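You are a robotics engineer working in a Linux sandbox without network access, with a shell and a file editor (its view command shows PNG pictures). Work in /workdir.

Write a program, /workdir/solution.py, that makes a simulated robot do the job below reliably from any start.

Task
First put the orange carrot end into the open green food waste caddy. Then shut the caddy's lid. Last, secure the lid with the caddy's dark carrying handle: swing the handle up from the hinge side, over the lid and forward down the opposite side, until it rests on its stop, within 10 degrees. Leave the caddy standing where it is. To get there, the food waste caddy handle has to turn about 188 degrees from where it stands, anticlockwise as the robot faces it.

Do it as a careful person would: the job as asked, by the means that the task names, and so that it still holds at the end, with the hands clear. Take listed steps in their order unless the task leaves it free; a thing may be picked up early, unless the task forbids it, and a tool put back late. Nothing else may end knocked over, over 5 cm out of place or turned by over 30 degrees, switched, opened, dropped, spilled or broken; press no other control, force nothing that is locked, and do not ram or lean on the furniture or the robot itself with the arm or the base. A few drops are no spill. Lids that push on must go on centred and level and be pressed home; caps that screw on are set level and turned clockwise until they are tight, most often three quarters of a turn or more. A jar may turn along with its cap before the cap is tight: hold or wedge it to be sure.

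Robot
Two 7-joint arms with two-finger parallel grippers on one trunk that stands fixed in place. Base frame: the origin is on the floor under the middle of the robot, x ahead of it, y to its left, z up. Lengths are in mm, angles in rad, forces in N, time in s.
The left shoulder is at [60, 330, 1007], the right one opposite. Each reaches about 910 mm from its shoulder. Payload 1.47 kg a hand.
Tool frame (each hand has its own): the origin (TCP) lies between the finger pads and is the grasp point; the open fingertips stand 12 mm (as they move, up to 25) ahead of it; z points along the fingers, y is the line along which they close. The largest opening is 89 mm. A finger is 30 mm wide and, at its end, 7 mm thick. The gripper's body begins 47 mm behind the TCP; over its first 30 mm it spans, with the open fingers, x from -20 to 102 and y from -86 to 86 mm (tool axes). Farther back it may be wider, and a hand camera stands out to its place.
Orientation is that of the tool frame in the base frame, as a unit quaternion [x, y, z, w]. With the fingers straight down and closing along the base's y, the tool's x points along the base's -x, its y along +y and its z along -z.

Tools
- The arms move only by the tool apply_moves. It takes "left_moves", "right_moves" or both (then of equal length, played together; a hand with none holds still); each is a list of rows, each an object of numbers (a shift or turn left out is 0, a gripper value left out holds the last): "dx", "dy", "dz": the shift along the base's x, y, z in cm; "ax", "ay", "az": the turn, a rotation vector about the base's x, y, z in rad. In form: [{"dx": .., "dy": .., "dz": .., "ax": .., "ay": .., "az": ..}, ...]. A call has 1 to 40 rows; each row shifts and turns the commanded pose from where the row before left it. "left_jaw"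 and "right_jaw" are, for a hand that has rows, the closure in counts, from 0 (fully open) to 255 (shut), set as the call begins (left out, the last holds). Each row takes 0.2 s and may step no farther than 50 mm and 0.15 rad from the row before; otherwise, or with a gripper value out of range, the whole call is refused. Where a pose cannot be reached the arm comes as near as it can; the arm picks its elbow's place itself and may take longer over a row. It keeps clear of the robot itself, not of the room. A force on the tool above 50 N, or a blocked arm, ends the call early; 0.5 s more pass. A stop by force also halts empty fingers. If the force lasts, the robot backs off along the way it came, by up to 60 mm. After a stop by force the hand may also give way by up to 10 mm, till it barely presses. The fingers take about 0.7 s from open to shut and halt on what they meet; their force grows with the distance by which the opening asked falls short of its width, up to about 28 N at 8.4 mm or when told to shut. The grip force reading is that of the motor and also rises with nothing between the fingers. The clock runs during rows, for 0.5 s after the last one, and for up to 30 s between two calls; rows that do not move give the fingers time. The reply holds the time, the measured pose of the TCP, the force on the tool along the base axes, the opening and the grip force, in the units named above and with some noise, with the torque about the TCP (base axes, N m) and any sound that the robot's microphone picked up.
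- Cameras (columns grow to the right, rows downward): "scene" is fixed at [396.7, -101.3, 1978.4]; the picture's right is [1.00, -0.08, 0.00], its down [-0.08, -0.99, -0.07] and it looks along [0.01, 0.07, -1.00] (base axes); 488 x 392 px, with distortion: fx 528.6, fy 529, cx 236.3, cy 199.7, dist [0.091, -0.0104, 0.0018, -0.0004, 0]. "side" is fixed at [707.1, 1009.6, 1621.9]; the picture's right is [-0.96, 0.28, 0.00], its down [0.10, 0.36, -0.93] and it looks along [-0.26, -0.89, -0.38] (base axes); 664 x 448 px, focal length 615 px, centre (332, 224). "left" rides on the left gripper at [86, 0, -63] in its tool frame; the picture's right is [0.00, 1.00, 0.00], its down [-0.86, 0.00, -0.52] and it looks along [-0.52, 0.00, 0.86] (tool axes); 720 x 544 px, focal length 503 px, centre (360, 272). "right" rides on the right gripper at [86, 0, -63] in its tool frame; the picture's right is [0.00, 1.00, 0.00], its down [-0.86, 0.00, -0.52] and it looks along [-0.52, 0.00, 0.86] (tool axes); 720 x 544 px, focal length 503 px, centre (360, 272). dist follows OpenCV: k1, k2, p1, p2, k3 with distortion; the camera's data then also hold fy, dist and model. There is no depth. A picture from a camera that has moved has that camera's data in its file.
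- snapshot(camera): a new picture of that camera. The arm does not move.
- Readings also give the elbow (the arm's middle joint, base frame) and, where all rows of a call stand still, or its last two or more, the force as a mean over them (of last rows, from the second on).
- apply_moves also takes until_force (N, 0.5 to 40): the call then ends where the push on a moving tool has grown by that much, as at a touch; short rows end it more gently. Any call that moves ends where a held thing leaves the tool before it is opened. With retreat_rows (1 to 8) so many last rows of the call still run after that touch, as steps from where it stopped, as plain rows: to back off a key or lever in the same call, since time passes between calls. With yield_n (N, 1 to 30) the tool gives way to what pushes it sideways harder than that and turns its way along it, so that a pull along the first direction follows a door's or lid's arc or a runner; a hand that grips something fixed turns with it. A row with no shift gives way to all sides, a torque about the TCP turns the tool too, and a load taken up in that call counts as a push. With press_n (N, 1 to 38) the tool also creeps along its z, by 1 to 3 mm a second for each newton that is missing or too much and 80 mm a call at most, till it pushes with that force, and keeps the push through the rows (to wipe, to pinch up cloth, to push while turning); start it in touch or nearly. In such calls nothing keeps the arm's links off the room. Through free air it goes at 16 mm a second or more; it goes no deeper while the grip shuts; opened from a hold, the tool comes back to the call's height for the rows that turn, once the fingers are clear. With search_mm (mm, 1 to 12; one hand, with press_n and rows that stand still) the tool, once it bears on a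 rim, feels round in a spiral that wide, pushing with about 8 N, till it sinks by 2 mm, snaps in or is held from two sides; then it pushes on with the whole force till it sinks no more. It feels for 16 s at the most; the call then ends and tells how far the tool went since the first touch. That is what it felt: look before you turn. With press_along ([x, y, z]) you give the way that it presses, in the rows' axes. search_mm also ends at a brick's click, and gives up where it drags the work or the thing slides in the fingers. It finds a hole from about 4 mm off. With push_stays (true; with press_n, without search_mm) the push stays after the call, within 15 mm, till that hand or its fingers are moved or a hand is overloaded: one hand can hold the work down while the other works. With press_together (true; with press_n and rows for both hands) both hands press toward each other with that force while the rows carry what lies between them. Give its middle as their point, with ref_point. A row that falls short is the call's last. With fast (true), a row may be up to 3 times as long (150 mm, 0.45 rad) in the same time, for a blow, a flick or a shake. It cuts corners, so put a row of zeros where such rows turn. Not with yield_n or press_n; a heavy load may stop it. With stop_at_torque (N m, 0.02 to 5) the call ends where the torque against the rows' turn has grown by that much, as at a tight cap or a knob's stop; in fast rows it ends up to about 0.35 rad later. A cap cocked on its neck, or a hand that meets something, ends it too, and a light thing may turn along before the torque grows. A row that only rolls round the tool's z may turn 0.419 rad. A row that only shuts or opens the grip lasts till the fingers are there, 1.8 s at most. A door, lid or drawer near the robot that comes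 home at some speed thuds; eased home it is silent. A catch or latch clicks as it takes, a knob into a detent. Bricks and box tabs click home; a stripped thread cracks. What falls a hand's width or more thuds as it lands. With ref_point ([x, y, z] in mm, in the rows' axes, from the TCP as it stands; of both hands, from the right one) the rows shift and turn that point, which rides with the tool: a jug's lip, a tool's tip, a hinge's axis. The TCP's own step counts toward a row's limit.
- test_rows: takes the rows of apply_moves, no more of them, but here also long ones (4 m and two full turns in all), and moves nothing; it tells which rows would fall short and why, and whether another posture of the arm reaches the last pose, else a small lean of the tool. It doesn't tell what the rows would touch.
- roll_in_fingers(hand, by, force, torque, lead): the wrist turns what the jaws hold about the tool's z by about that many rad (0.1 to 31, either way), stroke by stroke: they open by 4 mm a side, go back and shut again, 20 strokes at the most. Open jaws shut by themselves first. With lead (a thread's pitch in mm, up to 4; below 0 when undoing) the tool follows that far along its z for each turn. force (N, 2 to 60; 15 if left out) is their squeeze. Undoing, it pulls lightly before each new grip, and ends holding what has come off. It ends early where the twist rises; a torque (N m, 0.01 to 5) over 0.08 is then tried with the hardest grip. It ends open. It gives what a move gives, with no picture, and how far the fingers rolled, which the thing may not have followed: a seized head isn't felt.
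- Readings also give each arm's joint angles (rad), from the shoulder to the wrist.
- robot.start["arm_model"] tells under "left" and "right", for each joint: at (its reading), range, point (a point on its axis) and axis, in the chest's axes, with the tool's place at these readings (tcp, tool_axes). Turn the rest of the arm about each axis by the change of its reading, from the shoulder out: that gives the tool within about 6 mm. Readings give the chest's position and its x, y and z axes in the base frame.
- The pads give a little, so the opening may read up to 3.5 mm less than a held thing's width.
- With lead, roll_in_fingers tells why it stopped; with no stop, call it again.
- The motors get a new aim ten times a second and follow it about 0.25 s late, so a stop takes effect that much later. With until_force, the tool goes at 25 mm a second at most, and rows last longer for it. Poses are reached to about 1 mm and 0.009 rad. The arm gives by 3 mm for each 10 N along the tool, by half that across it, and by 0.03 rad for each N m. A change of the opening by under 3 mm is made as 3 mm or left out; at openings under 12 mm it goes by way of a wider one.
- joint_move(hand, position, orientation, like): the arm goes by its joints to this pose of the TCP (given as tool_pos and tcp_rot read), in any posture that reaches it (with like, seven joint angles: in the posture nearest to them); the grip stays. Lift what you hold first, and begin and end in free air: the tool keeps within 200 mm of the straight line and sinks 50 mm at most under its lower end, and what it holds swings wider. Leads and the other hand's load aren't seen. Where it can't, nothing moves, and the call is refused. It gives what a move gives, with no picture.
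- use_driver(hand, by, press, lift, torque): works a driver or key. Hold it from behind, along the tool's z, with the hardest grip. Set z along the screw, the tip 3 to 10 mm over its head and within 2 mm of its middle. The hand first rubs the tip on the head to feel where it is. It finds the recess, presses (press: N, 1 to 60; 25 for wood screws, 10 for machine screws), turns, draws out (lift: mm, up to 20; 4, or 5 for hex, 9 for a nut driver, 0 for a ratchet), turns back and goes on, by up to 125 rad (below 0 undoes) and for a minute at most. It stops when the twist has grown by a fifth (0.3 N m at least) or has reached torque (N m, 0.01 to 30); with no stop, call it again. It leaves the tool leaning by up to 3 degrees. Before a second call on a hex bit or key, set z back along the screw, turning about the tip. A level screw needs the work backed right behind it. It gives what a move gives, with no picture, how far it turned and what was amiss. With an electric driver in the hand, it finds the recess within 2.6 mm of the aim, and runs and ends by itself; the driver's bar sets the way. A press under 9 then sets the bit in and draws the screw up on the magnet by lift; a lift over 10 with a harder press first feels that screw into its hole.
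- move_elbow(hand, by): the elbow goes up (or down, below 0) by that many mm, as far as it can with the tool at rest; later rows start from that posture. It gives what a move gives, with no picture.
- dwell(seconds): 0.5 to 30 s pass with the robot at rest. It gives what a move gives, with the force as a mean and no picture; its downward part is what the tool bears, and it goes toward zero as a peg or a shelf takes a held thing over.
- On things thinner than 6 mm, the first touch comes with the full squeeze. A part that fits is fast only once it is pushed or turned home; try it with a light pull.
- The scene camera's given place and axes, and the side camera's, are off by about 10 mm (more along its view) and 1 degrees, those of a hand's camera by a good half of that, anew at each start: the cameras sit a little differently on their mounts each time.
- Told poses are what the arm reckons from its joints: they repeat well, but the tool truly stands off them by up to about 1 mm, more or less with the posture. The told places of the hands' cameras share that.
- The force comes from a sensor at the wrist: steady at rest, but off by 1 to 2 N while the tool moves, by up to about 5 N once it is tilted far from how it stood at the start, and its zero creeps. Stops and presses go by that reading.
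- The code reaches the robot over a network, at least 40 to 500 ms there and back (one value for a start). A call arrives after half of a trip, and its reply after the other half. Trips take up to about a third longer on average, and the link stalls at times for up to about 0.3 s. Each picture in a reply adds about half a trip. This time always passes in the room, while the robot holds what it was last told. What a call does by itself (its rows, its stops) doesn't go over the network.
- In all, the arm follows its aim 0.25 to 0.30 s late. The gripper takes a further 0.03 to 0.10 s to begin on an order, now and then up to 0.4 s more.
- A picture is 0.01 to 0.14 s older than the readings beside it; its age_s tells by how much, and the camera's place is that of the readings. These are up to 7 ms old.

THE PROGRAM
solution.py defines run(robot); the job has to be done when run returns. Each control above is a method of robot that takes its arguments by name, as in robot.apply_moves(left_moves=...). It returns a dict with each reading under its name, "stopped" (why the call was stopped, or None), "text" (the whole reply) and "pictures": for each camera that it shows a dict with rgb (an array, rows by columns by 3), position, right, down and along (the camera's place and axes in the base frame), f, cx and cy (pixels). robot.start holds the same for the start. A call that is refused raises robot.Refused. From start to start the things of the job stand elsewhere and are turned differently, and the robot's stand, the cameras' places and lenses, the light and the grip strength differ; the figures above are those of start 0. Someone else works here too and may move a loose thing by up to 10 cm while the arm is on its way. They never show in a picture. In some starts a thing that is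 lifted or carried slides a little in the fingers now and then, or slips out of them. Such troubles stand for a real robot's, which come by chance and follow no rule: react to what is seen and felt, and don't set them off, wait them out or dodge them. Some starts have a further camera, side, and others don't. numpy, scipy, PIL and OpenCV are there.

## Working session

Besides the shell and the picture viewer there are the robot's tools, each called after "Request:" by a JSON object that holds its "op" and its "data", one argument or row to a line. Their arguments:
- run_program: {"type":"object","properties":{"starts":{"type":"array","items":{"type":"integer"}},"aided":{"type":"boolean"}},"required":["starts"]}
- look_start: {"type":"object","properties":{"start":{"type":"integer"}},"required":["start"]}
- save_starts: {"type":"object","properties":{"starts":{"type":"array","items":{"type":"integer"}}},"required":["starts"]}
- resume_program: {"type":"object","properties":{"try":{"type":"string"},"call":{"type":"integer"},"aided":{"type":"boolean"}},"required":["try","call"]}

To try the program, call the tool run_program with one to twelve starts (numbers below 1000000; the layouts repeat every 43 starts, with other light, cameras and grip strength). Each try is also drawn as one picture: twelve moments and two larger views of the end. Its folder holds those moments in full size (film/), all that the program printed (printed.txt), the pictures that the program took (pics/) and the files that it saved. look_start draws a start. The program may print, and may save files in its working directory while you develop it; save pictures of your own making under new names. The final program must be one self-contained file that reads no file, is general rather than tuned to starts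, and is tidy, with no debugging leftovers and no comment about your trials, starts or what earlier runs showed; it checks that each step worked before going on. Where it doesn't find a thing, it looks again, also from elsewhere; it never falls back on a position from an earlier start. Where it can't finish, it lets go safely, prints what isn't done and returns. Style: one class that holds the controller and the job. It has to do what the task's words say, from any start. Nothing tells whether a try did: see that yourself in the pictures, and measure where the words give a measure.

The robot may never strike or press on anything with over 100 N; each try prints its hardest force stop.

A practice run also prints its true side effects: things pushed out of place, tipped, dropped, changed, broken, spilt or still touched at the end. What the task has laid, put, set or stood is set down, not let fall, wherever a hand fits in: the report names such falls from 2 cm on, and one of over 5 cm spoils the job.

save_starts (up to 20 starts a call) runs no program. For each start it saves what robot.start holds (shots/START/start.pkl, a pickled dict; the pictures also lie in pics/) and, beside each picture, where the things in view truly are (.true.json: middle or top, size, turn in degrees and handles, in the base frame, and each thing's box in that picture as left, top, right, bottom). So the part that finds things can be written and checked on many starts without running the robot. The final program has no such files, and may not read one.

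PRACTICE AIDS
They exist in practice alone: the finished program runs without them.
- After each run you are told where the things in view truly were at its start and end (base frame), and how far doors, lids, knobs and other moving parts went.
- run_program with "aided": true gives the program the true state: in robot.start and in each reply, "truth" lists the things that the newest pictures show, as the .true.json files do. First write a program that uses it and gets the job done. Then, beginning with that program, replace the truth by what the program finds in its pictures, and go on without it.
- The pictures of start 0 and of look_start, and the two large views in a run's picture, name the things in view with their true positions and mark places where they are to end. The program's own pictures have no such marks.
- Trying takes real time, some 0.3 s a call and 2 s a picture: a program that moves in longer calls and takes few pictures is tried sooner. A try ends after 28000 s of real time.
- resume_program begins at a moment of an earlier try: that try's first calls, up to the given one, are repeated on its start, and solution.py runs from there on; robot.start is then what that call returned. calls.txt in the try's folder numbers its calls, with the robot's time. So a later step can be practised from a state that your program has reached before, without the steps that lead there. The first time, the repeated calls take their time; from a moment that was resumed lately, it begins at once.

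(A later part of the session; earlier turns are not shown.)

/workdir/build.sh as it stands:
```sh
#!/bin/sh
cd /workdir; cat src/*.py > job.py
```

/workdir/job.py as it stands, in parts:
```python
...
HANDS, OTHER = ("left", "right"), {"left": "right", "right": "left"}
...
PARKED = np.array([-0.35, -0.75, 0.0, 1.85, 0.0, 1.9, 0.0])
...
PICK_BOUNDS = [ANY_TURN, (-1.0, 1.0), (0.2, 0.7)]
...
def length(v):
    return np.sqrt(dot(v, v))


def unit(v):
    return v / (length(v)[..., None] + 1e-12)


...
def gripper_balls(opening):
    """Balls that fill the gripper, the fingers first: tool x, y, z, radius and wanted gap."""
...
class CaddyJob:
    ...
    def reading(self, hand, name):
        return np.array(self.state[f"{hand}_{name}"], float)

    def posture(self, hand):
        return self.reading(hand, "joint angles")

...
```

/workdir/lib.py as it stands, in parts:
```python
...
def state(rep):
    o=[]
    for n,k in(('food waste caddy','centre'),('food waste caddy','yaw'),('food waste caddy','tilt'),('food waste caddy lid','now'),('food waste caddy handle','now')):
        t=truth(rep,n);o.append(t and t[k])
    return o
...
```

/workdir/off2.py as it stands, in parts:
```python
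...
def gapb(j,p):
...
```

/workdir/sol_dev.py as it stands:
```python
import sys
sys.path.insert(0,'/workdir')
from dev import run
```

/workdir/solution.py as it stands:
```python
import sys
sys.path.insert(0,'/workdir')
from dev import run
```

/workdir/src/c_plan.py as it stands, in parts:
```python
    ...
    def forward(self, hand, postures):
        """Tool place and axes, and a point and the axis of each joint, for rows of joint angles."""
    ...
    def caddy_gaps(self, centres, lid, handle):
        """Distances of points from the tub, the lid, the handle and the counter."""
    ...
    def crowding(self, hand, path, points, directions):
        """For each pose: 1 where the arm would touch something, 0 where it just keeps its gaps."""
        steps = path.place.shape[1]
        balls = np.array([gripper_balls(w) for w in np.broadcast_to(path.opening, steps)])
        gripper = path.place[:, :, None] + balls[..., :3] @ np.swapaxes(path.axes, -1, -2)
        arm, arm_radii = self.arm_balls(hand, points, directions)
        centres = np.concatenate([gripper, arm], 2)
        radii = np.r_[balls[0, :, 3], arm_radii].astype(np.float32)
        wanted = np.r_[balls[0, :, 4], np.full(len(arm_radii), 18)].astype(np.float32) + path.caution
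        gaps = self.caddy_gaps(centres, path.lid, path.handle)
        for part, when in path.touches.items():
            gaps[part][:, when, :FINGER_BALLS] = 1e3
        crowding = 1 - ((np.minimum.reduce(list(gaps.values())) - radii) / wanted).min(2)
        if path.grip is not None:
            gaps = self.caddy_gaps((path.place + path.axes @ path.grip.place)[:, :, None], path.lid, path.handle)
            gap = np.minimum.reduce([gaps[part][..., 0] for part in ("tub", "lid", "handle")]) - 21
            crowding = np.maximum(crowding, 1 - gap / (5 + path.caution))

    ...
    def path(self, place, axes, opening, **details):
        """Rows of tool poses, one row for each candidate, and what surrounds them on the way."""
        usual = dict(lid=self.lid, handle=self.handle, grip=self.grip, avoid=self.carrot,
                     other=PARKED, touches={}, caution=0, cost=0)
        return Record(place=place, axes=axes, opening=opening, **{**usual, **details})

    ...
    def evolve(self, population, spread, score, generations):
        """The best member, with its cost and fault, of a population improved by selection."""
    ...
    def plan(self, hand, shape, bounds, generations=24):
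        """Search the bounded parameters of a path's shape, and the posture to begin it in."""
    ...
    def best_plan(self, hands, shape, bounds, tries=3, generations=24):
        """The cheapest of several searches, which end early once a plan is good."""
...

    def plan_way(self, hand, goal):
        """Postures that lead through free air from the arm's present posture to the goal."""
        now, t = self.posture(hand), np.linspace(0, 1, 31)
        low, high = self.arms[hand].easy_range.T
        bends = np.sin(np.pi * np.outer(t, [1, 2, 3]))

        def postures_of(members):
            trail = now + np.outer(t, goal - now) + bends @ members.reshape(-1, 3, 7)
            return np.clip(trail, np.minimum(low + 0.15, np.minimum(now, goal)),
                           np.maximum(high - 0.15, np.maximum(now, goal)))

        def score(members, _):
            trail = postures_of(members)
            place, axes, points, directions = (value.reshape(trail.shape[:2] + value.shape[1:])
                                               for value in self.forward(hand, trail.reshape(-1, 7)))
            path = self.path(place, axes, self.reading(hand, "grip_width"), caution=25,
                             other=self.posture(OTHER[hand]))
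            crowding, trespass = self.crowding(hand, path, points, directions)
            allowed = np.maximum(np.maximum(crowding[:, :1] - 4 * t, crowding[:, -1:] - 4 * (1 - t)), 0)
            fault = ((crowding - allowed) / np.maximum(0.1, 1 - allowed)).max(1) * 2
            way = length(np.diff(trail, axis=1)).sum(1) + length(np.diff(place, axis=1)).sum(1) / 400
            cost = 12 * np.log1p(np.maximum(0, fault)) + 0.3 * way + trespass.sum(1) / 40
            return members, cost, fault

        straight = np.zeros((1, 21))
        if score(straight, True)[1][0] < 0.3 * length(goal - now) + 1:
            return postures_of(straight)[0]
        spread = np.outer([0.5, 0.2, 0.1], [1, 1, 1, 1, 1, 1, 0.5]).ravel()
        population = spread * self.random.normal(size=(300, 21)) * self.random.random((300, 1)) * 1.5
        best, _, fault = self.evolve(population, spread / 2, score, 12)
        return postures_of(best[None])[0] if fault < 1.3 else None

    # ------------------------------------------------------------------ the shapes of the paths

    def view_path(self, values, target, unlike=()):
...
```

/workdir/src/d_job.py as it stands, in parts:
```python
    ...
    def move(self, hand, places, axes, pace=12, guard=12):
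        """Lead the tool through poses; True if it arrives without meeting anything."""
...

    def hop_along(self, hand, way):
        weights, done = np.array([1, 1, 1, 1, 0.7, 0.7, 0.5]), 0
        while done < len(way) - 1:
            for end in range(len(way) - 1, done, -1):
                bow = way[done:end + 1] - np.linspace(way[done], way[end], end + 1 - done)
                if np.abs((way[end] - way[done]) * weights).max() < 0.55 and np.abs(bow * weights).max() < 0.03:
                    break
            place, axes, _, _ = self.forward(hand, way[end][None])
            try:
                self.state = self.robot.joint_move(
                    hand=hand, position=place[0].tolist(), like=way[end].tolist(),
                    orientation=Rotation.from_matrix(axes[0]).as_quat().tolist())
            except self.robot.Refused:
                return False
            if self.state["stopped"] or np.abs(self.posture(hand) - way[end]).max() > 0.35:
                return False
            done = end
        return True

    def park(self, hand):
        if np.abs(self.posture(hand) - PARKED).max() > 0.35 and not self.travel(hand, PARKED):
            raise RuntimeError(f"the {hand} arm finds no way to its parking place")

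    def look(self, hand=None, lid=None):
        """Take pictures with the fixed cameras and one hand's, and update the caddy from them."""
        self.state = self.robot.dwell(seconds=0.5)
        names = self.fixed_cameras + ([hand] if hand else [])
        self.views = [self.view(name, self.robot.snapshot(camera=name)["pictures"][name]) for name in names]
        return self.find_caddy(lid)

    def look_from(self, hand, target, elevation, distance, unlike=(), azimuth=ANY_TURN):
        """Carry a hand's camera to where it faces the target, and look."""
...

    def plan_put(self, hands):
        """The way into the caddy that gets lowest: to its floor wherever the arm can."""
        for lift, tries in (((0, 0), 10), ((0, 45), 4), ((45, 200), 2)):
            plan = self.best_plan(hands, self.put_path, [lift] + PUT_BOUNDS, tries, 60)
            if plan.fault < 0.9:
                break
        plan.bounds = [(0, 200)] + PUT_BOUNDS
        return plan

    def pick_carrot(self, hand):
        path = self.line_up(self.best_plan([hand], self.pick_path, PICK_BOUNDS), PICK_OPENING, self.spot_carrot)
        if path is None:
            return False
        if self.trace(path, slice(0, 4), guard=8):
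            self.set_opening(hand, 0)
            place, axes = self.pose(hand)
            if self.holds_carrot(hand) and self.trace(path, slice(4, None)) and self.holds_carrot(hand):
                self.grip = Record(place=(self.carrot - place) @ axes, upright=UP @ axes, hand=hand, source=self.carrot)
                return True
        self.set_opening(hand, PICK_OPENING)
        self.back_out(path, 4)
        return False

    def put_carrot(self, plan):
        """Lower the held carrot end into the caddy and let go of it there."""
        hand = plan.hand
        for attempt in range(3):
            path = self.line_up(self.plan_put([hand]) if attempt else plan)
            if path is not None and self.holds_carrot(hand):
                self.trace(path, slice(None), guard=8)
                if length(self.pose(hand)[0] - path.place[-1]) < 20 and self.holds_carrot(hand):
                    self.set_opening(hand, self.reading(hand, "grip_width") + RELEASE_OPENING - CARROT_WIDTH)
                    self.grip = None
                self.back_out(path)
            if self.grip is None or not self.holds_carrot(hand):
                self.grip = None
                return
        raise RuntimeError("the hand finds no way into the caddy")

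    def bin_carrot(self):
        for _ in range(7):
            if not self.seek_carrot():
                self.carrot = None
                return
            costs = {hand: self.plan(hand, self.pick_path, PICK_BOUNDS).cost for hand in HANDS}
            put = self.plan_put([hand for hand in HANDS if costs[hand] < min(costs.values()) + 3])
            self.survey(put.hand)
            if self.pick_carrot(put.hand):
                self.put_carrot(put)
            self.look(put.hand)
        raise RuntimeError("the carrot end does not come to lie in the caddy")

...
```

```bash
cd /workdir; cp -r src src_ctx3; python - <<'E'
import re
p='src/c_plan.py';s=open(p).read()
s=s.replace('''        wanted = np.r_[balls[0, :, 4], np.full(len(arm_radii), 18)].astype(np.float32) + path.caution
''','''        wanted = np.float32(np.r_[balls[0, :, 4], np.full(len(arm_radii), 18)] + np.c_[path.caution])
''')
s=s.replace('''                     other=PARKED, touches={}, caution=0, cost=0)
''','''                     other=PARKED, touches={}, caution=15 * (np.arange(place.shape[1]) == 0), cost=0)
''')
a=s.index('    def plan_way');b=s.index('    # ------------------------------------------------------------------ the shapes')
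s=s[:a]+'''    def plan_way(self, hand, goal):
        """Closely spaced postures that lead through free air to the goal, or None."""
        now, (low, high) = self.posture(hand), self.arms[hand].easy_range.T
        low, high = np.minimum.reduce([low + 0.15, now, goal]), np.maximum.reduce([high - 0.15, now, goal])

        def postures_of(members, count):
            t = (1 - np.cos(np.linspace(0, np.pi, count))) / 2
            bends = np.sin(np.pi * np.outer(t, [1, 2, 3])) @ members.reshape(-1, 3, 7)
            return np.clip(now + np.outer(t, goal - now) + bends, low, high)

        def score(members, _=None, count=37):
            trail = postures_of(members, count)
            place, axes, points, directions = (value.reshape(trail.shape[:2] + value.shape[1:])
                                               for value in self.forward(hand, trail.reshape(-1, 7)))
            path = self.path(place, axes, self.reading(hand, "grip_width"), caution=25,
                             other=self.posture(OTHER[hand]))
            crowding, trespass = self.crowding(hand, path, points, directions)
            gone = np.cumsum(length(np.diff(place, axis=1, prepend=place[:, :1])), 1)
            # Near its ends a way may be as close to things as the ends themselves are.
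            allowed = np.maximum(crowding[:, :1] - gone / 200, crowding[:, -1:] - (gone[:, -1:] - gone) / 200)
            allowed = np.maximum(allowed, 0)
            fault = 2 * ((crowding - allowed) / np.maximum(0.1, 1 - allowed)).max(1)
            effort = length(np.diff(trail, axis=1)).sum(1) + gone[:, -1] / 400
            unease = trespass.mean(1) + 2 * np.maximum(0, crowding + 1).mean(1)
            return members, 12 * np.log1p(np.maximum(0, fault)) + 0.3 * effort + unease, fault

        best = np.zeros(21)
        if score(best[None], count=161)[1][0] > 0.3 * length(goal - now) + 1.3:
            spread = np.outer([0.5, 0.2, 0.1], [1, 1, 1, 1, 1, 1, 0.5]).ravel()
            population = 1.5 * spread * self.random.normal(size=(300, 21)) * self.random.random((300, 1))
            best = self.evolve(population, spread / 2, score, 12)[0]
        return postures_of(best[None], 161)[0] if score(best[None], count=161)[2][0] < 1.2 else None

'''+s[b:]
open(p,'w').write(s)
p='src/d_job.py';s=open(p).read()
a=s.index('    def hop_along');b=s.index('    def park')
s=s[:a]+'''    def hop_along(self, hand, way):
        """Follow a way by short moves of the joints, but by feel where the hand is near something."""
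        places, axes, _, _ = self.forward(hand, way)
        balls = gripper_balls(self.reading(hand, "grip_width"))
        gaps = self.caddy_gaps(places[:, None] + balls[:, :3] @ np.swapaxes(axes, 1, 2), self.lid, self.handle)
        near = (np.minimum.reduce(list(gaps.values())) - balls[:, 3]).min(1) < 50
        weighted, done = way * [1, 1, 1, 1, 0.7, 0.7, 0.5], 0
        while done < len(way) - 1:
            by_feel = near[done + 1]
            for end in range(len(way) - 1, done, -1):
                bow = weighted[done:end + 1] - weighted[done]
                chord = unit(bow[-1])
                if (np.abs(bow).max() < (0.3 if by_feel else 0.55) and np.all(near[done + 1:end + 1] == by_feel)
                        and length(bow - np.outer(bow @ chord, chord)).max() < 0.04):
                    break
            piece = np.linspace(done, end, 5).round().astype(int)[1:]
            if by_feel and not self.move(hand, places[piece], axes[piece]):
                return False
            try:
                self.state = self.robot.joint_move(
                    hand=hand, position=places[end].tolist(), like=way[end].tolist(),
                    orientation=Rotation.from_matrix(axes[end]).as_quat().tolist())
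            except self.robot.Refused:
                if not by_feel:
                    self.move(hand, places[piece], axes[piece])
            if self.state["stopped"] or np.abs(self.posture(hand) - way[end]).max() > 0.35:
                return False
            done = end
        return True

'''+s[b:]
s=s.replace('''            costs = {hand: self.plan(hand, self.pick_path, PICK_BOUNDS).cost for hand in HANDS}
            put = self.plan_put([hand for hand in HANDS if costs[hand] < min(costs.values()) + 3])
''','''            put = self.choose_put()
''')
s=s.replace('''    def pick_carrot(self''','''    def choose_put(self):
        """The way into the caddy for the hand that best manages both the pick and that way."""
        picks = [self.best_plan([hand], self.pick_path, PICK_BOUNDS, 2) for hand in HANDS]
        best, least = None, np.inf
        for pick in sorted(picks, key=lambda plan: plan.cost):
            if best is None or pick.fault < 0.9 and pick.cost + 1.5 < least:
                put = self.plan_put(pick.hand)
                if pick.cost + put.cost < least:
                    best, least = put, pick.cost + put.cost
        return best

    def pick_carrot(self''')
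s=s.replace("def plan_put(self, hands)","def plan_put(self, hand)").replace("self.best_plan(hands, self.put_path","self.best_plan([hand], self.put_path").replace("self.plan_put([hand]) if attempt","self.plan_put(hand) if attempt")
open(p,'w').write(s)
E
grep -n "np.c_\[path.caution" src/c_plan.py; python -c "
import numpy as np;print(np.c_[25].shape,np.c_[np.zeros(3)].shape)"; ./build.sh; cat off2.py
```

```text
104:        wanted = np.float32(np.r_[balls[0, :, 4], np.full(len(arm_radii), 18)] + np.c_[path.caution])
(1, 1) (3, 1)
from off import *
def cb(part):return [(-1,1),(-1,1),part.last]+CAGE_KNOTS
def gapb(j,p):
    B=[t for t in j.T if t['name'] in('spray bottle','limescale spray')]
    path=p.shape(p.values[None]);Q=j.rehearse(p.hand,path,p.posture[None])[0][0]
    pl,R,P,A=j.forward(p.hand,Q);g=gripper_balls(np.max(path.opening));arm,r=j.arm_balls(p.hand,P,A)
    C=np.concatenate([pl[:,None]+g[:,:3]@np.swapaxes(R,1,2),arm],1);r=np.r_[g[:,3],r];best=999
    for t in B:
        x,y,z=np.moveaxis((C-t['centre'])@turn(np.radians(t['yaw'])*UP),-1,0)
        best=min(best,(outside_box(outside_outline(x,y,(56,30,25)),z-135)-r).min())
    tr=(j.trespass(C,r)).max()
    return f'bottle {best:3.0f} tres {tr:3.0f}'
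def one(s):
    j=make(s);o=[f'{s:2d} {j.origin[:2]} {np.degrees(np.arctan2(j.axes[1,0],j.axes[0,0])):4.0f}']
    for name in sys.argv[1].split(','):
        j.estimate[4]=LID_OPEN if name in('pick','put','lid') else 0.;t=time.time()
        j.carrot=j.work_area if name in('pick','put') else None
        if name=='put':
            hands=[h for h in HANDS if j.plan(h,j.pick_path,PICK_BOUNDS).cost<9];p=j.plan_put(hands or ['left']);name+=''.join(h[0] for h in hands)
        elif name=='pick':p=j.best_plan([p.hand],j.pick_path,PICK_BOUNDS)
        elif name=='press':p=j.best_plan(HANDS,j.press_path,PRESS_BOUNDS)
        else:
            part=LID_SWING if name=='lid' else HANDLE_SWING
            p=j.best_plan(HANDS,lambda v:j.cage_path(v,part),cb(part),4,36)
        o.append(f'{name} {p.hand[0]} c{p.cost:4.1f} f{p.fault:4.2f} v{p.values[2 if name=="lid" else 0]:5.2f} {gapb(j,p)} {time.time()-t:2.0f}s')
    return ' | '.join(o)
if __name__=='__main__':
    from multiprocessing import Pool
    with Pool(2) as p:
        for r in p.imap(one,eval(sys.argv[2])):print(r,flush=True)
```

```bash
cd /workdir; python - <<'E'
s=open('off2.py').read()
s=s.replace('''            hands=[h for h in HANDS if j.plan(h,j.pick_path,PICK_BOUNDS).cost<9];p=j.plan_put(hands or ['left']);name+=''.join(h[0] for h in hands)''','''            p=j.choose_put()''')
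s=s.replace('''        o.append(f'{name} {p.hand[0]} c{p.cost:4.1f} f{p.fault:4.2f} v{p.values[2 if name=="lid" else 0]:5.2f} {gapb(j,p)} {time.time()-t:2.0f}s')''','''        W=[j.plan_way(p.hand,p.posture) for _ in range(2)]
        o.append(f'{name} {p.hand[0]} c{p.cost:4.1f} f{p.fault:4.2f} v{p.values[2 if name=="lid" else 0]:5.2f} {gapb(j,p)} w{sum(w is not None for w in W)} {time.time()-t:2.0f}s')''')
s=s.replace("f'bottle {best:3.0f} tres {tr:3.0f}'","f'b{best:3.0f} t{tr:2.0f}'")
open('off2.py','w').write(s)
E
timeout 570 python off2.py put,pick '[22,7,19,20,23,27,14,0,1,3,5,8]'
```

```text
22 [612. -51.]  161 | put l c 0.2 f0.09 v 0.00 b999 t 0 w2 10s | pick l c 0.7 f0.20 v 2.24 b999 t 2 w2  2s
 7 [614.  -4.]  -35 | put l c 6.8 f0.82 v 6.12 b231 t 0 w2 84s | pick l c 0.3 f0.16 v 3.30 b567 t 0 w2  2s
19 [ 624. -182.]    4 | put l c 3.8 f0.50 v 0.00 b999 t 0 w2 94s | pick l c 0.2 f0.15 v 3.00 b999 t 0 w2  2s
20 [ 710. -124.]   39 | put l c 3.9 f0.50 v 0.00 b999 t 0 w2 106s | pick l c 0.2 f0.15 v-3.13 b999 t 0 w2  2s
23 [ 631. -192.]   14 | put l c 0.4 f0.19 v 0.00 b999 t 0 w2 15s | pick l c 0.2 f0.15 v 3.10 b999 t 0 w2  2s
27 [585.   8.]  -36 | put l c 4.6 f0.55 v 0.00 b262 t 0 w2 27s | pick l c 0.6 f0.12 v-2.98 b574 t 0 w2  2s
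14 [537.  32.]  -40 | put l c 0.7 f0.28 v 0.00 b268 t 0 w2 21s | pick l c 0.2 f0.16 v 3.40 b629 t 0 w2  2s
 0 [499. -57.]   71 | put l c 0.2 f0.06 v 0.00 b999 t 0 w2  8s | pick l c 0.3 f0.16 v-1.17 b999 t 0 w2  2s
 1 [460. -58.]  163 | put l c 0.2 f0.06 v 0.00 b189 t 0 w2  9s | pick l c 0.2 f0.15 v 3.08 b405 t 0 w2  2s
 3 [548.  36.] -147 | put l c 0.2 f0.05 v 0.00 b281 t 0 w2 11s | pick l c 0.3 f0.16 v-2.91 b620 t 0 w2  2s
 5 [585.  83.]  174 | put l c 0.2 f0.05 v 0.00 b305 t 0 w2 11s | pick l c 0.5 f0.12 v 3.26 b518 t 0 w2  2s
 8 [ 585. -109.] -177 | put l c 0.2 f0.05 v 0.00 b999 t 0 w2  9s | pick l c 0.1 f0.16 v-3.72 b999 t 0 w2  2s
```

```bash
cd /workdir; ./build.sh; cp sol_dev.py solution.py; sed -i "s/^        elif re.search(r'apply_moves \\\\d+/        elif re.search(r'spot_carrot True',l) and (lambda m:m and max(abs(float(a)-float(b)) for a,b in zip(m[1].split()[:2],m[2].split(',')))<3)(re.search(r'True \\\\[(.*?)\\\\] \\\\| T \\\\[(.*?)\\\\]',l)):continue\n&/" rep.py; tail -8 rep.py; python rep.py 022_start22 | head -20
```

```text
        elif 'best_plan' in l:
            c=re.search(r'best_plan (\S+) (\w+) cost (\S+) fault (\S+)',l)
            if float(c[3])<2:continue
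        elif re.search(r'move \w+ True.*stop None \[\]',l):continue
        elif re.search(r'spot_carrot True',l) and (lambda m:m and max(abs(float(a)-float(b)) for a,b in zip(m[1].split()[:2],m[2].split(',')))<3)(re.search(r'True \[(.*?)\] \| T \[(.*?)\]',l)):continue
        elif re.search(r'apply_moves \d+ \[\]',l):continue
        elif 'HOP' in l and max(map(float,re.search(r'\[(.*)\]',l)[1].split()))<0.3 and float(l.split()[-1])<0.25:continue
        print(l[:210])
== runs/022_start22 60
[  54.7] best_plan pick_path right cost 3.4 fault 0.20 v [-3.47 -0.79  0.24] q [-1.78 -1.49  1.22  0.93  1.18  1.32  0.76] (2.9s)
   MOVED 33 joint_move food waste caddy [612.0, -51.0, 994.0] -109.0 -> [613.0, -53.0, 994.0] -109.0
   HOP 33 crowd [-1.4  -0.75 -0.21  0.16  0.28  0.4   1.17  1.78] dq 0.07
[  74.5] hop_along right False dq 0.07 STOP stopped (right hand): the force on the tool passed its limit at 72 N (the readings are from after the stop); the commanded pose is now the measured one (0.0s)
   HOP 34 crowd [ 1.78  1.1   0.18 -0.82 -1.88 -2.94 -3.   -2.95] dq 0.03
    81 apply_moves 16 ['heard: click'] 1127.6 [-2.4, 0.1, 16.0]
[ 208.1] move right False miss [  0.11  -1.13 -12.51] F [0.3 0.3 0. ] w 0.0 stop None [] (0.0s)
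[ 268.9] measure_handle -4.805505685218416 (0.0s)
```

Request:
{"op": "run_program", "data": {
  "starts": [22,3,5,8,9,11],
  "aided": true
}}

```text
start 22: the program ran to its end; ended at 290 s after 112 calls; force stops 0; side effects: none; picture: runs/023_start22/film.png
truly, at the start (base frame, mm): carrot end middle [706.0, 116.0, 912.0], turned -105.0 degrees; food waste caddy middle [612.0, -51.0, 994.0], turned -109.0 degrees; food waste caddy lid middle [735.0, -93.0, 1179.0], turned to 108.0 degrees (shut 0.0, open 108.0); food waste caddy handle middle [701.0, -81.0, 1053.0], turned to -94.0 degrees (shut -94.0, open 94.0)
truly, at the end (base frame, mm): food waste caddy middle [614.0, -53.0, 994.0], turned -109.0 degrees; food waste caddy lid middle [613.0, -52.0, 1095.0], turned to -0.0 degrees (shut 0.0, open 108.0); food waste caddy handle middle [525.0, -22.0, 1053.0], turned to 94.0 degrees (shut -94.0, open 94.0)
truly, parts that move: food waste caddy lid turns from 0 (shut) to 108 (open) degrees: 108 at the start, -0 to 108 on the way, -0 at the end; food waste caddy handle turns from -94 (shut) to 94 (open) degrees: -94 at the start, -94 to 94 on the way, 94 at the end; limescale spray trigger turns from 0 (shut) to 20 (open) degrees: -0 at the start, -0 to -0 on the way, -0 at the end; spray bottle trigger turns from 0 (shut) to 20 (open) degrees: -0 at the start, -0 to -0 on the way, -0 at the end; pan cupboard door turns from 0 (shut) to 108 (open) degrees: 0 at the start, 0 to 0 on the way, 0 at the end

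start 3: the program ran to its end; ended at 230 s after 100 calls; force stops 0; side effects: none; picture: runs/023_start3/film.png
truly, at the start (base frame, mm): carrot end middle [800.0, 366.0, 912.0], turned -134.0 degrees; food waste caddy middle [548.0, 36.0, 994.0], turned -57.0 degrees; food waste caddy lid middle [657.0, 107.0, 1179.0], turned to 108.0 degrees (shut 0.0, open 108.0); food waste caddy handle middle [626.0, 87.0, 1053.0], turned to -94.0 degrees (shut -94.0, open 94.0); spray bottle trigger middle [458.0, -354.0, 1125.0], turned to -0.0 degrees (shut 0.0, open 20.0); limescale spray trigger middle [573.0, -352.0, 1125.0], turned to -0.0 degrees (shut 0.0, open 20.0); spray bottle middle [488.0, -375.0, 1035.0], turned -35.0 degrees; limescale spray middle [601.0, -375.0, 1035.0], turned -39.0 degrees
truly, at the end (base frame, mm): food waste caddy middle [550.0, 37.0, 994.0], turned -58.0 degrees; food waste caddy lid middle [549.0, 37.0, 1095.0], turned to -0.0 degrees (shut 0.0, open 108.0); food waste caddy handle middle [470.0, -12.0, 1053.0], turned to 94.0 degrees (shut -94.0, open 94.0); spray bottle trigger middle [458.0, -354.0, 1125.0], turned to -0.0 degrees (shut 0.0, open 20.0); limescale spray trigger middle [573.0, -352.0, 1125.0], turned to -0.0 degrees (shut 0.0, open 20.0); spray bottle middle [488.0, -375.0, 1035.0], turned -35.0 degrees; limescale spray middle [601.0, -375.0, 1035.0], turned -39.0 degrees
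truly, parts that move: food waste caddy lid turns from 0 (shut) to 108 (open) degrees: 108 at the start, -0 to 108 on the way, -0 at the end; food waste caddy handle turns from -94 (shut) to 94 (open) degrees: -94 at the start, -94 to 94 on the way, 94 at the end; spray bottle trigger turns from 0 (shut) to 20 (open) degrees: -0 at the start, -0 to -0 on the way, -0 at the end; limescale spray trigger turns from 0 (shut) to 20 (open) degrees: -0 at the start, -0 to -0 on the way, -0 at the end; top kitchen unit drawer slides from 0 (shut) to 460 (open) mm: 0 at the start, 0 to 0 on the way, 0 at the end; second kitchen unit drawer slides from 0 (shut) to 460 (open) mm: 0 at the start, 0 to 0 on the way, 0 at the end

start 5: the program ran to its end; ended at 221 s after 95 calls; force stops 0; side effects: none; picture: runs/023_start5/film.png
truly, at the start (base frame, mm): carrot end middle [862.0, 295.0, 912.0], turned 88.0 degrees; food waste caddy middle [585.0, 83.0, 994.0], turned -96.0 degrees; food waste caddy lid middle [714.0, 68.0, 1179.0], turned to 108.0 degrees (shut 0.0, open 108.0); food waste caddy handle middle [678.0, 72.0, 1053.0], turned to -94.0 degrees (shut -94.0, open 94.0); spray bottle trigger middle [493.0, -318.0, 1125.0], turned to -0.0 degrees (shut 0.0, open 20.0); limescale spray trigger middle [608.0, -316.0, 1125.0], turned to -0.0 degrees (shut 0.0, open 20.0); spray bottle middle [523.0, -339.0, 1035.0], turned -35.0 degrees; limescale spray middle [636.0, -339.0, 1035.0], turned -39.0 degrees
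truly, at the end (base frame, mm): food waste caddy middle [586.0, 82.0, 994.0], turned -97.0 degrees; food waste caddy lid middle [585.0, 82.0, 1095.0], turned to -0.0 degrees (shut 0.0, open 108.0); food waste caddy handle middle [493.0, 93.0, 1053.0], turned to 94.0 degrees (shut -94.0, open 94.0); spray bottle trigger middle [493.0, -318.0, 1125.0], turned to -0.0 degrees (shut 0.0, open 20.0); spray bottle middle [523.0, -339.0, 1035.0], turned -35.0 degrees; limescale spray trigger middle [608.0, -316.0, 1125.0], turned to -0.0 degrees (shut 0.0, open 20.0)
truly, parts that move: food waste caddy lid turns from 0 (shut) to 108 (open) degrees: 108 at the start, -0 to 108 on the way, -0 at the end; food waste caddy handle turns from -94 (shut) to 94 (open) degrees: -94 at the start, -94 to 94 on the way, 94 at the end; spray bottle trigger turns from 0 (shut) to 20 (open) degrees: -0 at the start, -0 to -0 on the way, -0 at the end; limescale spray trigger turns from 0 (shut) to 20 (open) degrees: -0 at the start, -0 to -0 on the way, -0 at the end; top kitchen unit drawer slides from 0 (shut) to 460 (open) mm: 0 at the start, 0 to 0 on the way, 0 at the end; dishwasher start button slides from 0 (shut) to 2 (open) mm: -0 at the start, -0 to -0 on the way, -0 at the end; second kitchen unit drawer slides from 0 (shut) to 460 (open) mm: 0 at the start, 0 to 0 on the way, 0 at the end

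start 8: the program ran to its end; ended at 241 s after 111 calls; force stops 0; side effects: none; picture: runs/023_start8/film.png
truly, at the start (base frame, mm): carrot end middle [538.0, 153.0, 912.0], turned -127.0 degrees; food waste caddy middle [585.0, -109.0, 994.0], turned -87.0 degrees; food waste caddy lid middle [715.0, -103.0, 1179.0], turned to 108.0 degrees (shut 0.0, open 108.0); food waste caddy handle middle [679.0, -105.0, 1053.0], turned to -94.0 degrees (shut -94.0, open 94.0)
truly, at the end (base frame, mm): food waste caddy middle [587.0, -110.0, 994.0], turned -89.0 degrees; food waste caddy lid middle [586.0, -110.0, 1095.0], turned to -0.0 degrees (shut 0.0, open 108.0); food waste caddy handle middle [494.0, -112.0, 1053.0], turned to 94.0 degrees (shut -94.0, open 94.0)
truly, parts that move: food waste caddy lid turns from 0 (shut) to 108 (open) degrees: 108 at the start, -0 to 108 on the way, -0 at the end; food waste caddy handle turns from -94 (shut) to 94 (open) degrees: -94 at the start, -94 to 94 on the way, 94 at the end; spray bottle trigger turns from 0 (shut) to 20 (open) degrees: -0 at the start, -0 to -0 on the way, -0 at the end; limescale spray trigger turns from 0 (shut) to 20 (open) degrees: -0 at the start, -0 to -0 on the way, -0 at the end; top kitchen unit drawer slides from 0 (shut) to 460 (open) mm: 0 at the start, 0 to 0 on the way, 0 at the end; second kitchen unit drawer slides from 0 (shut) to 460 (open) mm: 0 at the start, 0 to 0 on the way, 0 at the end; pan cupboard door turns from 0 (shut) to 108 (open) degrees: 0 at the start, 0 to 0 on the way, 0 at the end

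start 9: the program ran to its end; ended at 243 s after 102 calls; force stops 0; side effects: none; picture: runs/023_start9/film.png
truly, at the start (base frame, mm): carrot end middle [701.0, 193.0, 912.0], turned -82.0 degrees; food waste caddy middle [467.0, -38.0, 994.0], turned -38.0 degrees; food waste caddy lid middle [547.0, 64.0, 1179.0], turned to 108.0 degrees (shut 0.0, open 108.0); food waste caddy handle middle [525.0, 35.0, 1053.0], turned to -94.0 degrees (shut -94.0, open 94.0); spray bottle trigger middle [458.0, -354.0, 1125.0], turned to -0.0 degrees (shut 0.0, open 20.0); limescale spray trigger middle [573.0, -352.0, 1125.0], turned to -0.0 degrees (shut 0.0, open 20.0); spray bottle middle [488.0, -375.0, 1035.0], turned -35.0 degrees; limescale spray middle [601.0, -375.0, 1035.0], turned -39.0 degrees
truly, at the end (base frame, mm): food waste caddy middle [468.0, -38.0, 994.0], turned -38.0 degrees; food waste caddy lid middle [467.0, -39.0, 1095.0], turned to -0.0 degrees (shut 0.0, open 108.0); food waste caddy handle middle [410.0, -112.0, 1053.0], turned to 94.0 degrees (shut -94.0, open 94.0); spray bottle trigger middle [458.0, -354.0, 1125.0], turned to -0.0 degrees (shut 0.0, open 20.0); limescale spray trigger middle [573.0, -352.0, 1125.0], turned to -0.0 degrees (shut 0.0, open 20.0); spray bottle middle [488.0, -375.0, 1035.0], turned -35.0 degrees; limescale spray middle [601.0, -375.0, 1035.0], turned -39.0 degrees
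truly, parts that move: food waste caddy lid turns from 0 (shut) to 108 (open) degrees: 108 at the start, -0 to 108 on the way, -0 at the end; food waste caddy handle turns from -94 (shut) to 94 (open) degrees: -94 at the start, -94 to 94 on the way, 94 at the end; spray bottle trigger turns from 0 (shut) to 20 (open) degrees: -0 at the start, -0 to -0 on the way, -0 at the end; limescale spray trigger turns from 0 (shut) to 20 (open) degrees: -0 at the start, -0 to -0 on the way, -0 at the end

start 11: the program ran to its end; ended at 267 s after 107 calls; force stops 0; side effects: none; picture: runs/023_start11/film.png
truly, at the start (base frame, mm): carrot end middle [643.0, 115.0, 912.0], turned -20.0 degrees; food waste caddy middle [438.0, -37.0, 994.0], turned -143.0 degrees; food waste caddy lid middle [517.0, -141.0, 1179.0], turned to 108.0 degrees (shut 0.0, open 108.0); food waste caddy handle middle [495.0, -112.0, 1053.0], turned to -94.0 degrees (shut -94.0, open 94.0); spray bottle trigger middle [458.0, -354.0, 1125.0], turned to -0.0 degrees (shut 0.0, open 20.0); limescale spray trigger middle [573.0, -352.0, 1125.0], turned to -0.0 degrees (shut 0.0, open 20.0); spray bottle middle [488.0, -375.0, 1035.0], turned -35.0 degrees; limescale spray middle [601.0, -375.0, 1035.0], turned -39.0 degrees
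truly, at the end (base frame, mm): food waste caddy middle [440.0, -38.0, 994.0], turned -142.0 degrees; food waste caddy lid middle [440.0, -37.0, 1095.0], turned to -0.0 degrees (shut 0.0, open 108.0); food waste caddy handle middle [382.0, 36.0, 1053.0], turned to 94.0 degrees (shut -94.0, open 94.0); spray bottle trigger middle [458.0, -354.0, 1125.0], turned to -0.0 degrees (shut 0.0, open 20.0); limescale spray trigger middle [573.0, -352.0, 1125.0], turned to -0.0 degrees (shut 0.0, open 20.0); spray bottle middle [488.0, -375.0, 1035.0], turned -35.0 degrees; limescale spray middle [601.0, -375.0, 1035.0], turned -39.0 degrees
truly, parts that move: food waste caddy lid turns from 0 (shut) to 108 (open) degrees: 108 at the start, -0 to 108 on the way, -0 at the end; food waste caddy handle turns from -94 (shut) to 94 (open) degrees: -94 at the start, -94 to 94 on the way, 94 at the end; spray bottle trigger turns from 0 (shut) to 20 (open) degrees: -0 at the start, -0 to -0 on the way, -0 at the end; limescale spray trigger turns from 0 (shut) to 20 (open) degrees: -0 at the start, -0 to -0 on the way, -0 at the end; top kitchen unit drawer slides from 0 (shut) to 460 (open) mm: 0 at the start, 0 to 0 on the way, 0 at the end; pan cupboard door turns from 0 (shut) to 108 (open) degrees: 0 at the start, 0 to 0 on the way, 0 at the end
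```

```bash
cd /workdir; python rep.py 023; for d in runs/023*; do ls $d/pics | grep -c side; done
```

```text
== runs/023_start11 64
[  18.8] spot_carrot True [633.03 116.27 917.65] | T [643.0, 115.0, 912.0] (0.0s)
    77 apply_moves 16 ['heard: click'] 1126.0 [-3.8, -1.5, 16.2]
[ 184.8] move right False miss [ 0.74 -0.43 -9.82] F [0.1 0.4 0.5] w 0.0 stop None [] (0.0s)
[ 252.6] measure_handle -5.4285714285714155 (0.0s)
== runs/023_start22 67
[  20.6] best_plan pick_path right cost 3.8 fault 0.19 v [-3.54 -0.79  0.2 ] q [-1.82 -1.38  1.41  0.79  0.92  1.31  0.92] (3.1s)
    80 apply_moves 16 ['heard: click'] 1127.7 [-1.6, 0.3, 16.1]
[ 205.9] move right False miss [  1.12  -0.58 -12.98] F [ 0.2  0.3 -0.2] w 0.0 stop None [] (0.0s)
   MOVED 99 apply_moves food waste caddy [613.0, -51.0, 994.0] -108.0 -> [614.0, -53.0, 994.0] -109.0
   POSTURE off [ 0.2   0.   -0.18  0.01 -0.04 -0.06  0.01]
[ 271.3] measure_handle -3.433962264150927 (0.0s)
== runs/023_start3 61
[  16.2] spot_carrot True [799.96 373.75 912.65] | T [800.0, 366.0, 912.0] (0.0s)
[  16.2] best_plan pick_path right cost 49.0 fault 29.94 v [-2.43 -1.    0.35] q [-2.36 -1.34  3.05  0.32  0.01  0.49  0.09] (3.1s)
    76 apply_moves 16 ['heard: click'] 1127.0 [-1.9, -0.3, 15.5]
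[ 166.8] move left False miss [  0.65   1.02 -12.53] F [-0.1 -0.3 -0.1] w 0.0 stop None [] (0.0s)
[ 218.8] look ('left',) False o [548.45  35.75 900.62] yaw 211.9 lid 0.2 sd [0.71 0.7  0.54] | T [550.0, 37.0, 994.0] yaw -58.0 lid -0.0 h 94.0 (2.2s)
[ 218.8] measure_handle -5.2111801242235885 (0.0s)
== runs/023_start5 58
[  16.6] spot_carrot True [864.72 291.93 912.63] | T [862.0, 295.0, 912.0] (0.0s)
[  16.6] best_plan pick_path right cost 48.8 fault 29.71 v [-2.53 -1.    0.43] q [ 0.69  1.26 -0.08  0.45  0.02  0.43  0.08] (3.4s)
    72 apply_moves 10 ['heard: click'] 1126.0 [-0.9, 0.3, 6.9]
[ 213.2] measure_handle -5.148530579825245 (0.0s)
== runs/023_start8 65
[  19.5] spot_carrot True [534.46 150.53 914.27] | T [538.0, 153.0, 912.0] (0.0s)
   HOP 30 crowd [-2.6  -2.69 -2.78 -2.88 -2.97 -3.06 -3.15 -3.23] dq 0.25
    85 apply_moves 10 ['heard: click'] 1126.0 [-1.6, 0.2, 7.9]
[ 231.1] measure_handle -3.7119628339140363 (0.0s)
== runs/023_start9 61
[  17.5] spot_carrot True [696.49 188.33 913.16] | T [701.0, 193.0, 912.0] (0.0s)
[  17.5] best_plan pick_path right cost 25.0 fault 3.87 v [ 2.9  -1.    0.34] q [-1.69 -1.37  1.63  0.87  0.57  1.02  1.03] (3.4s)
    78 apply_moves 10 ['heard: click'] 1126.4 [-0.4, -0.4, 6.5]
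[ 232.8] measure_handle -4.589694656488534 (0.0s)
26
26
26
26
28
26
```

View /workdir/runs/023_start5/film.png

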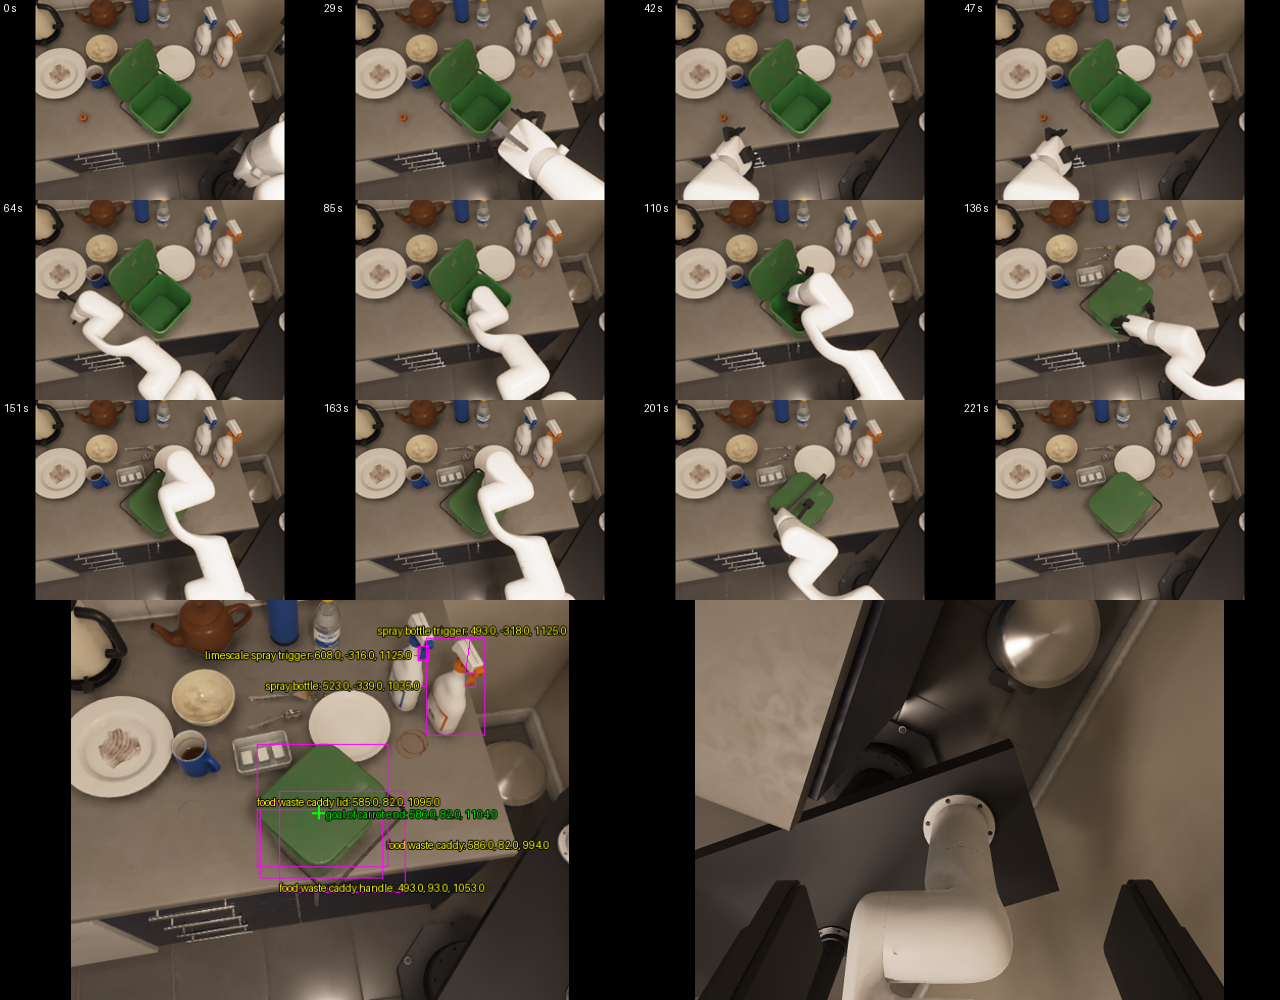

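```bash
cd /workdir; cat solution.py; ls runs | tail -3
```

```text
import sys
sys.path.insert(0,'/workdir')
from dev import run
023_start5
023_start8
023_start9
```

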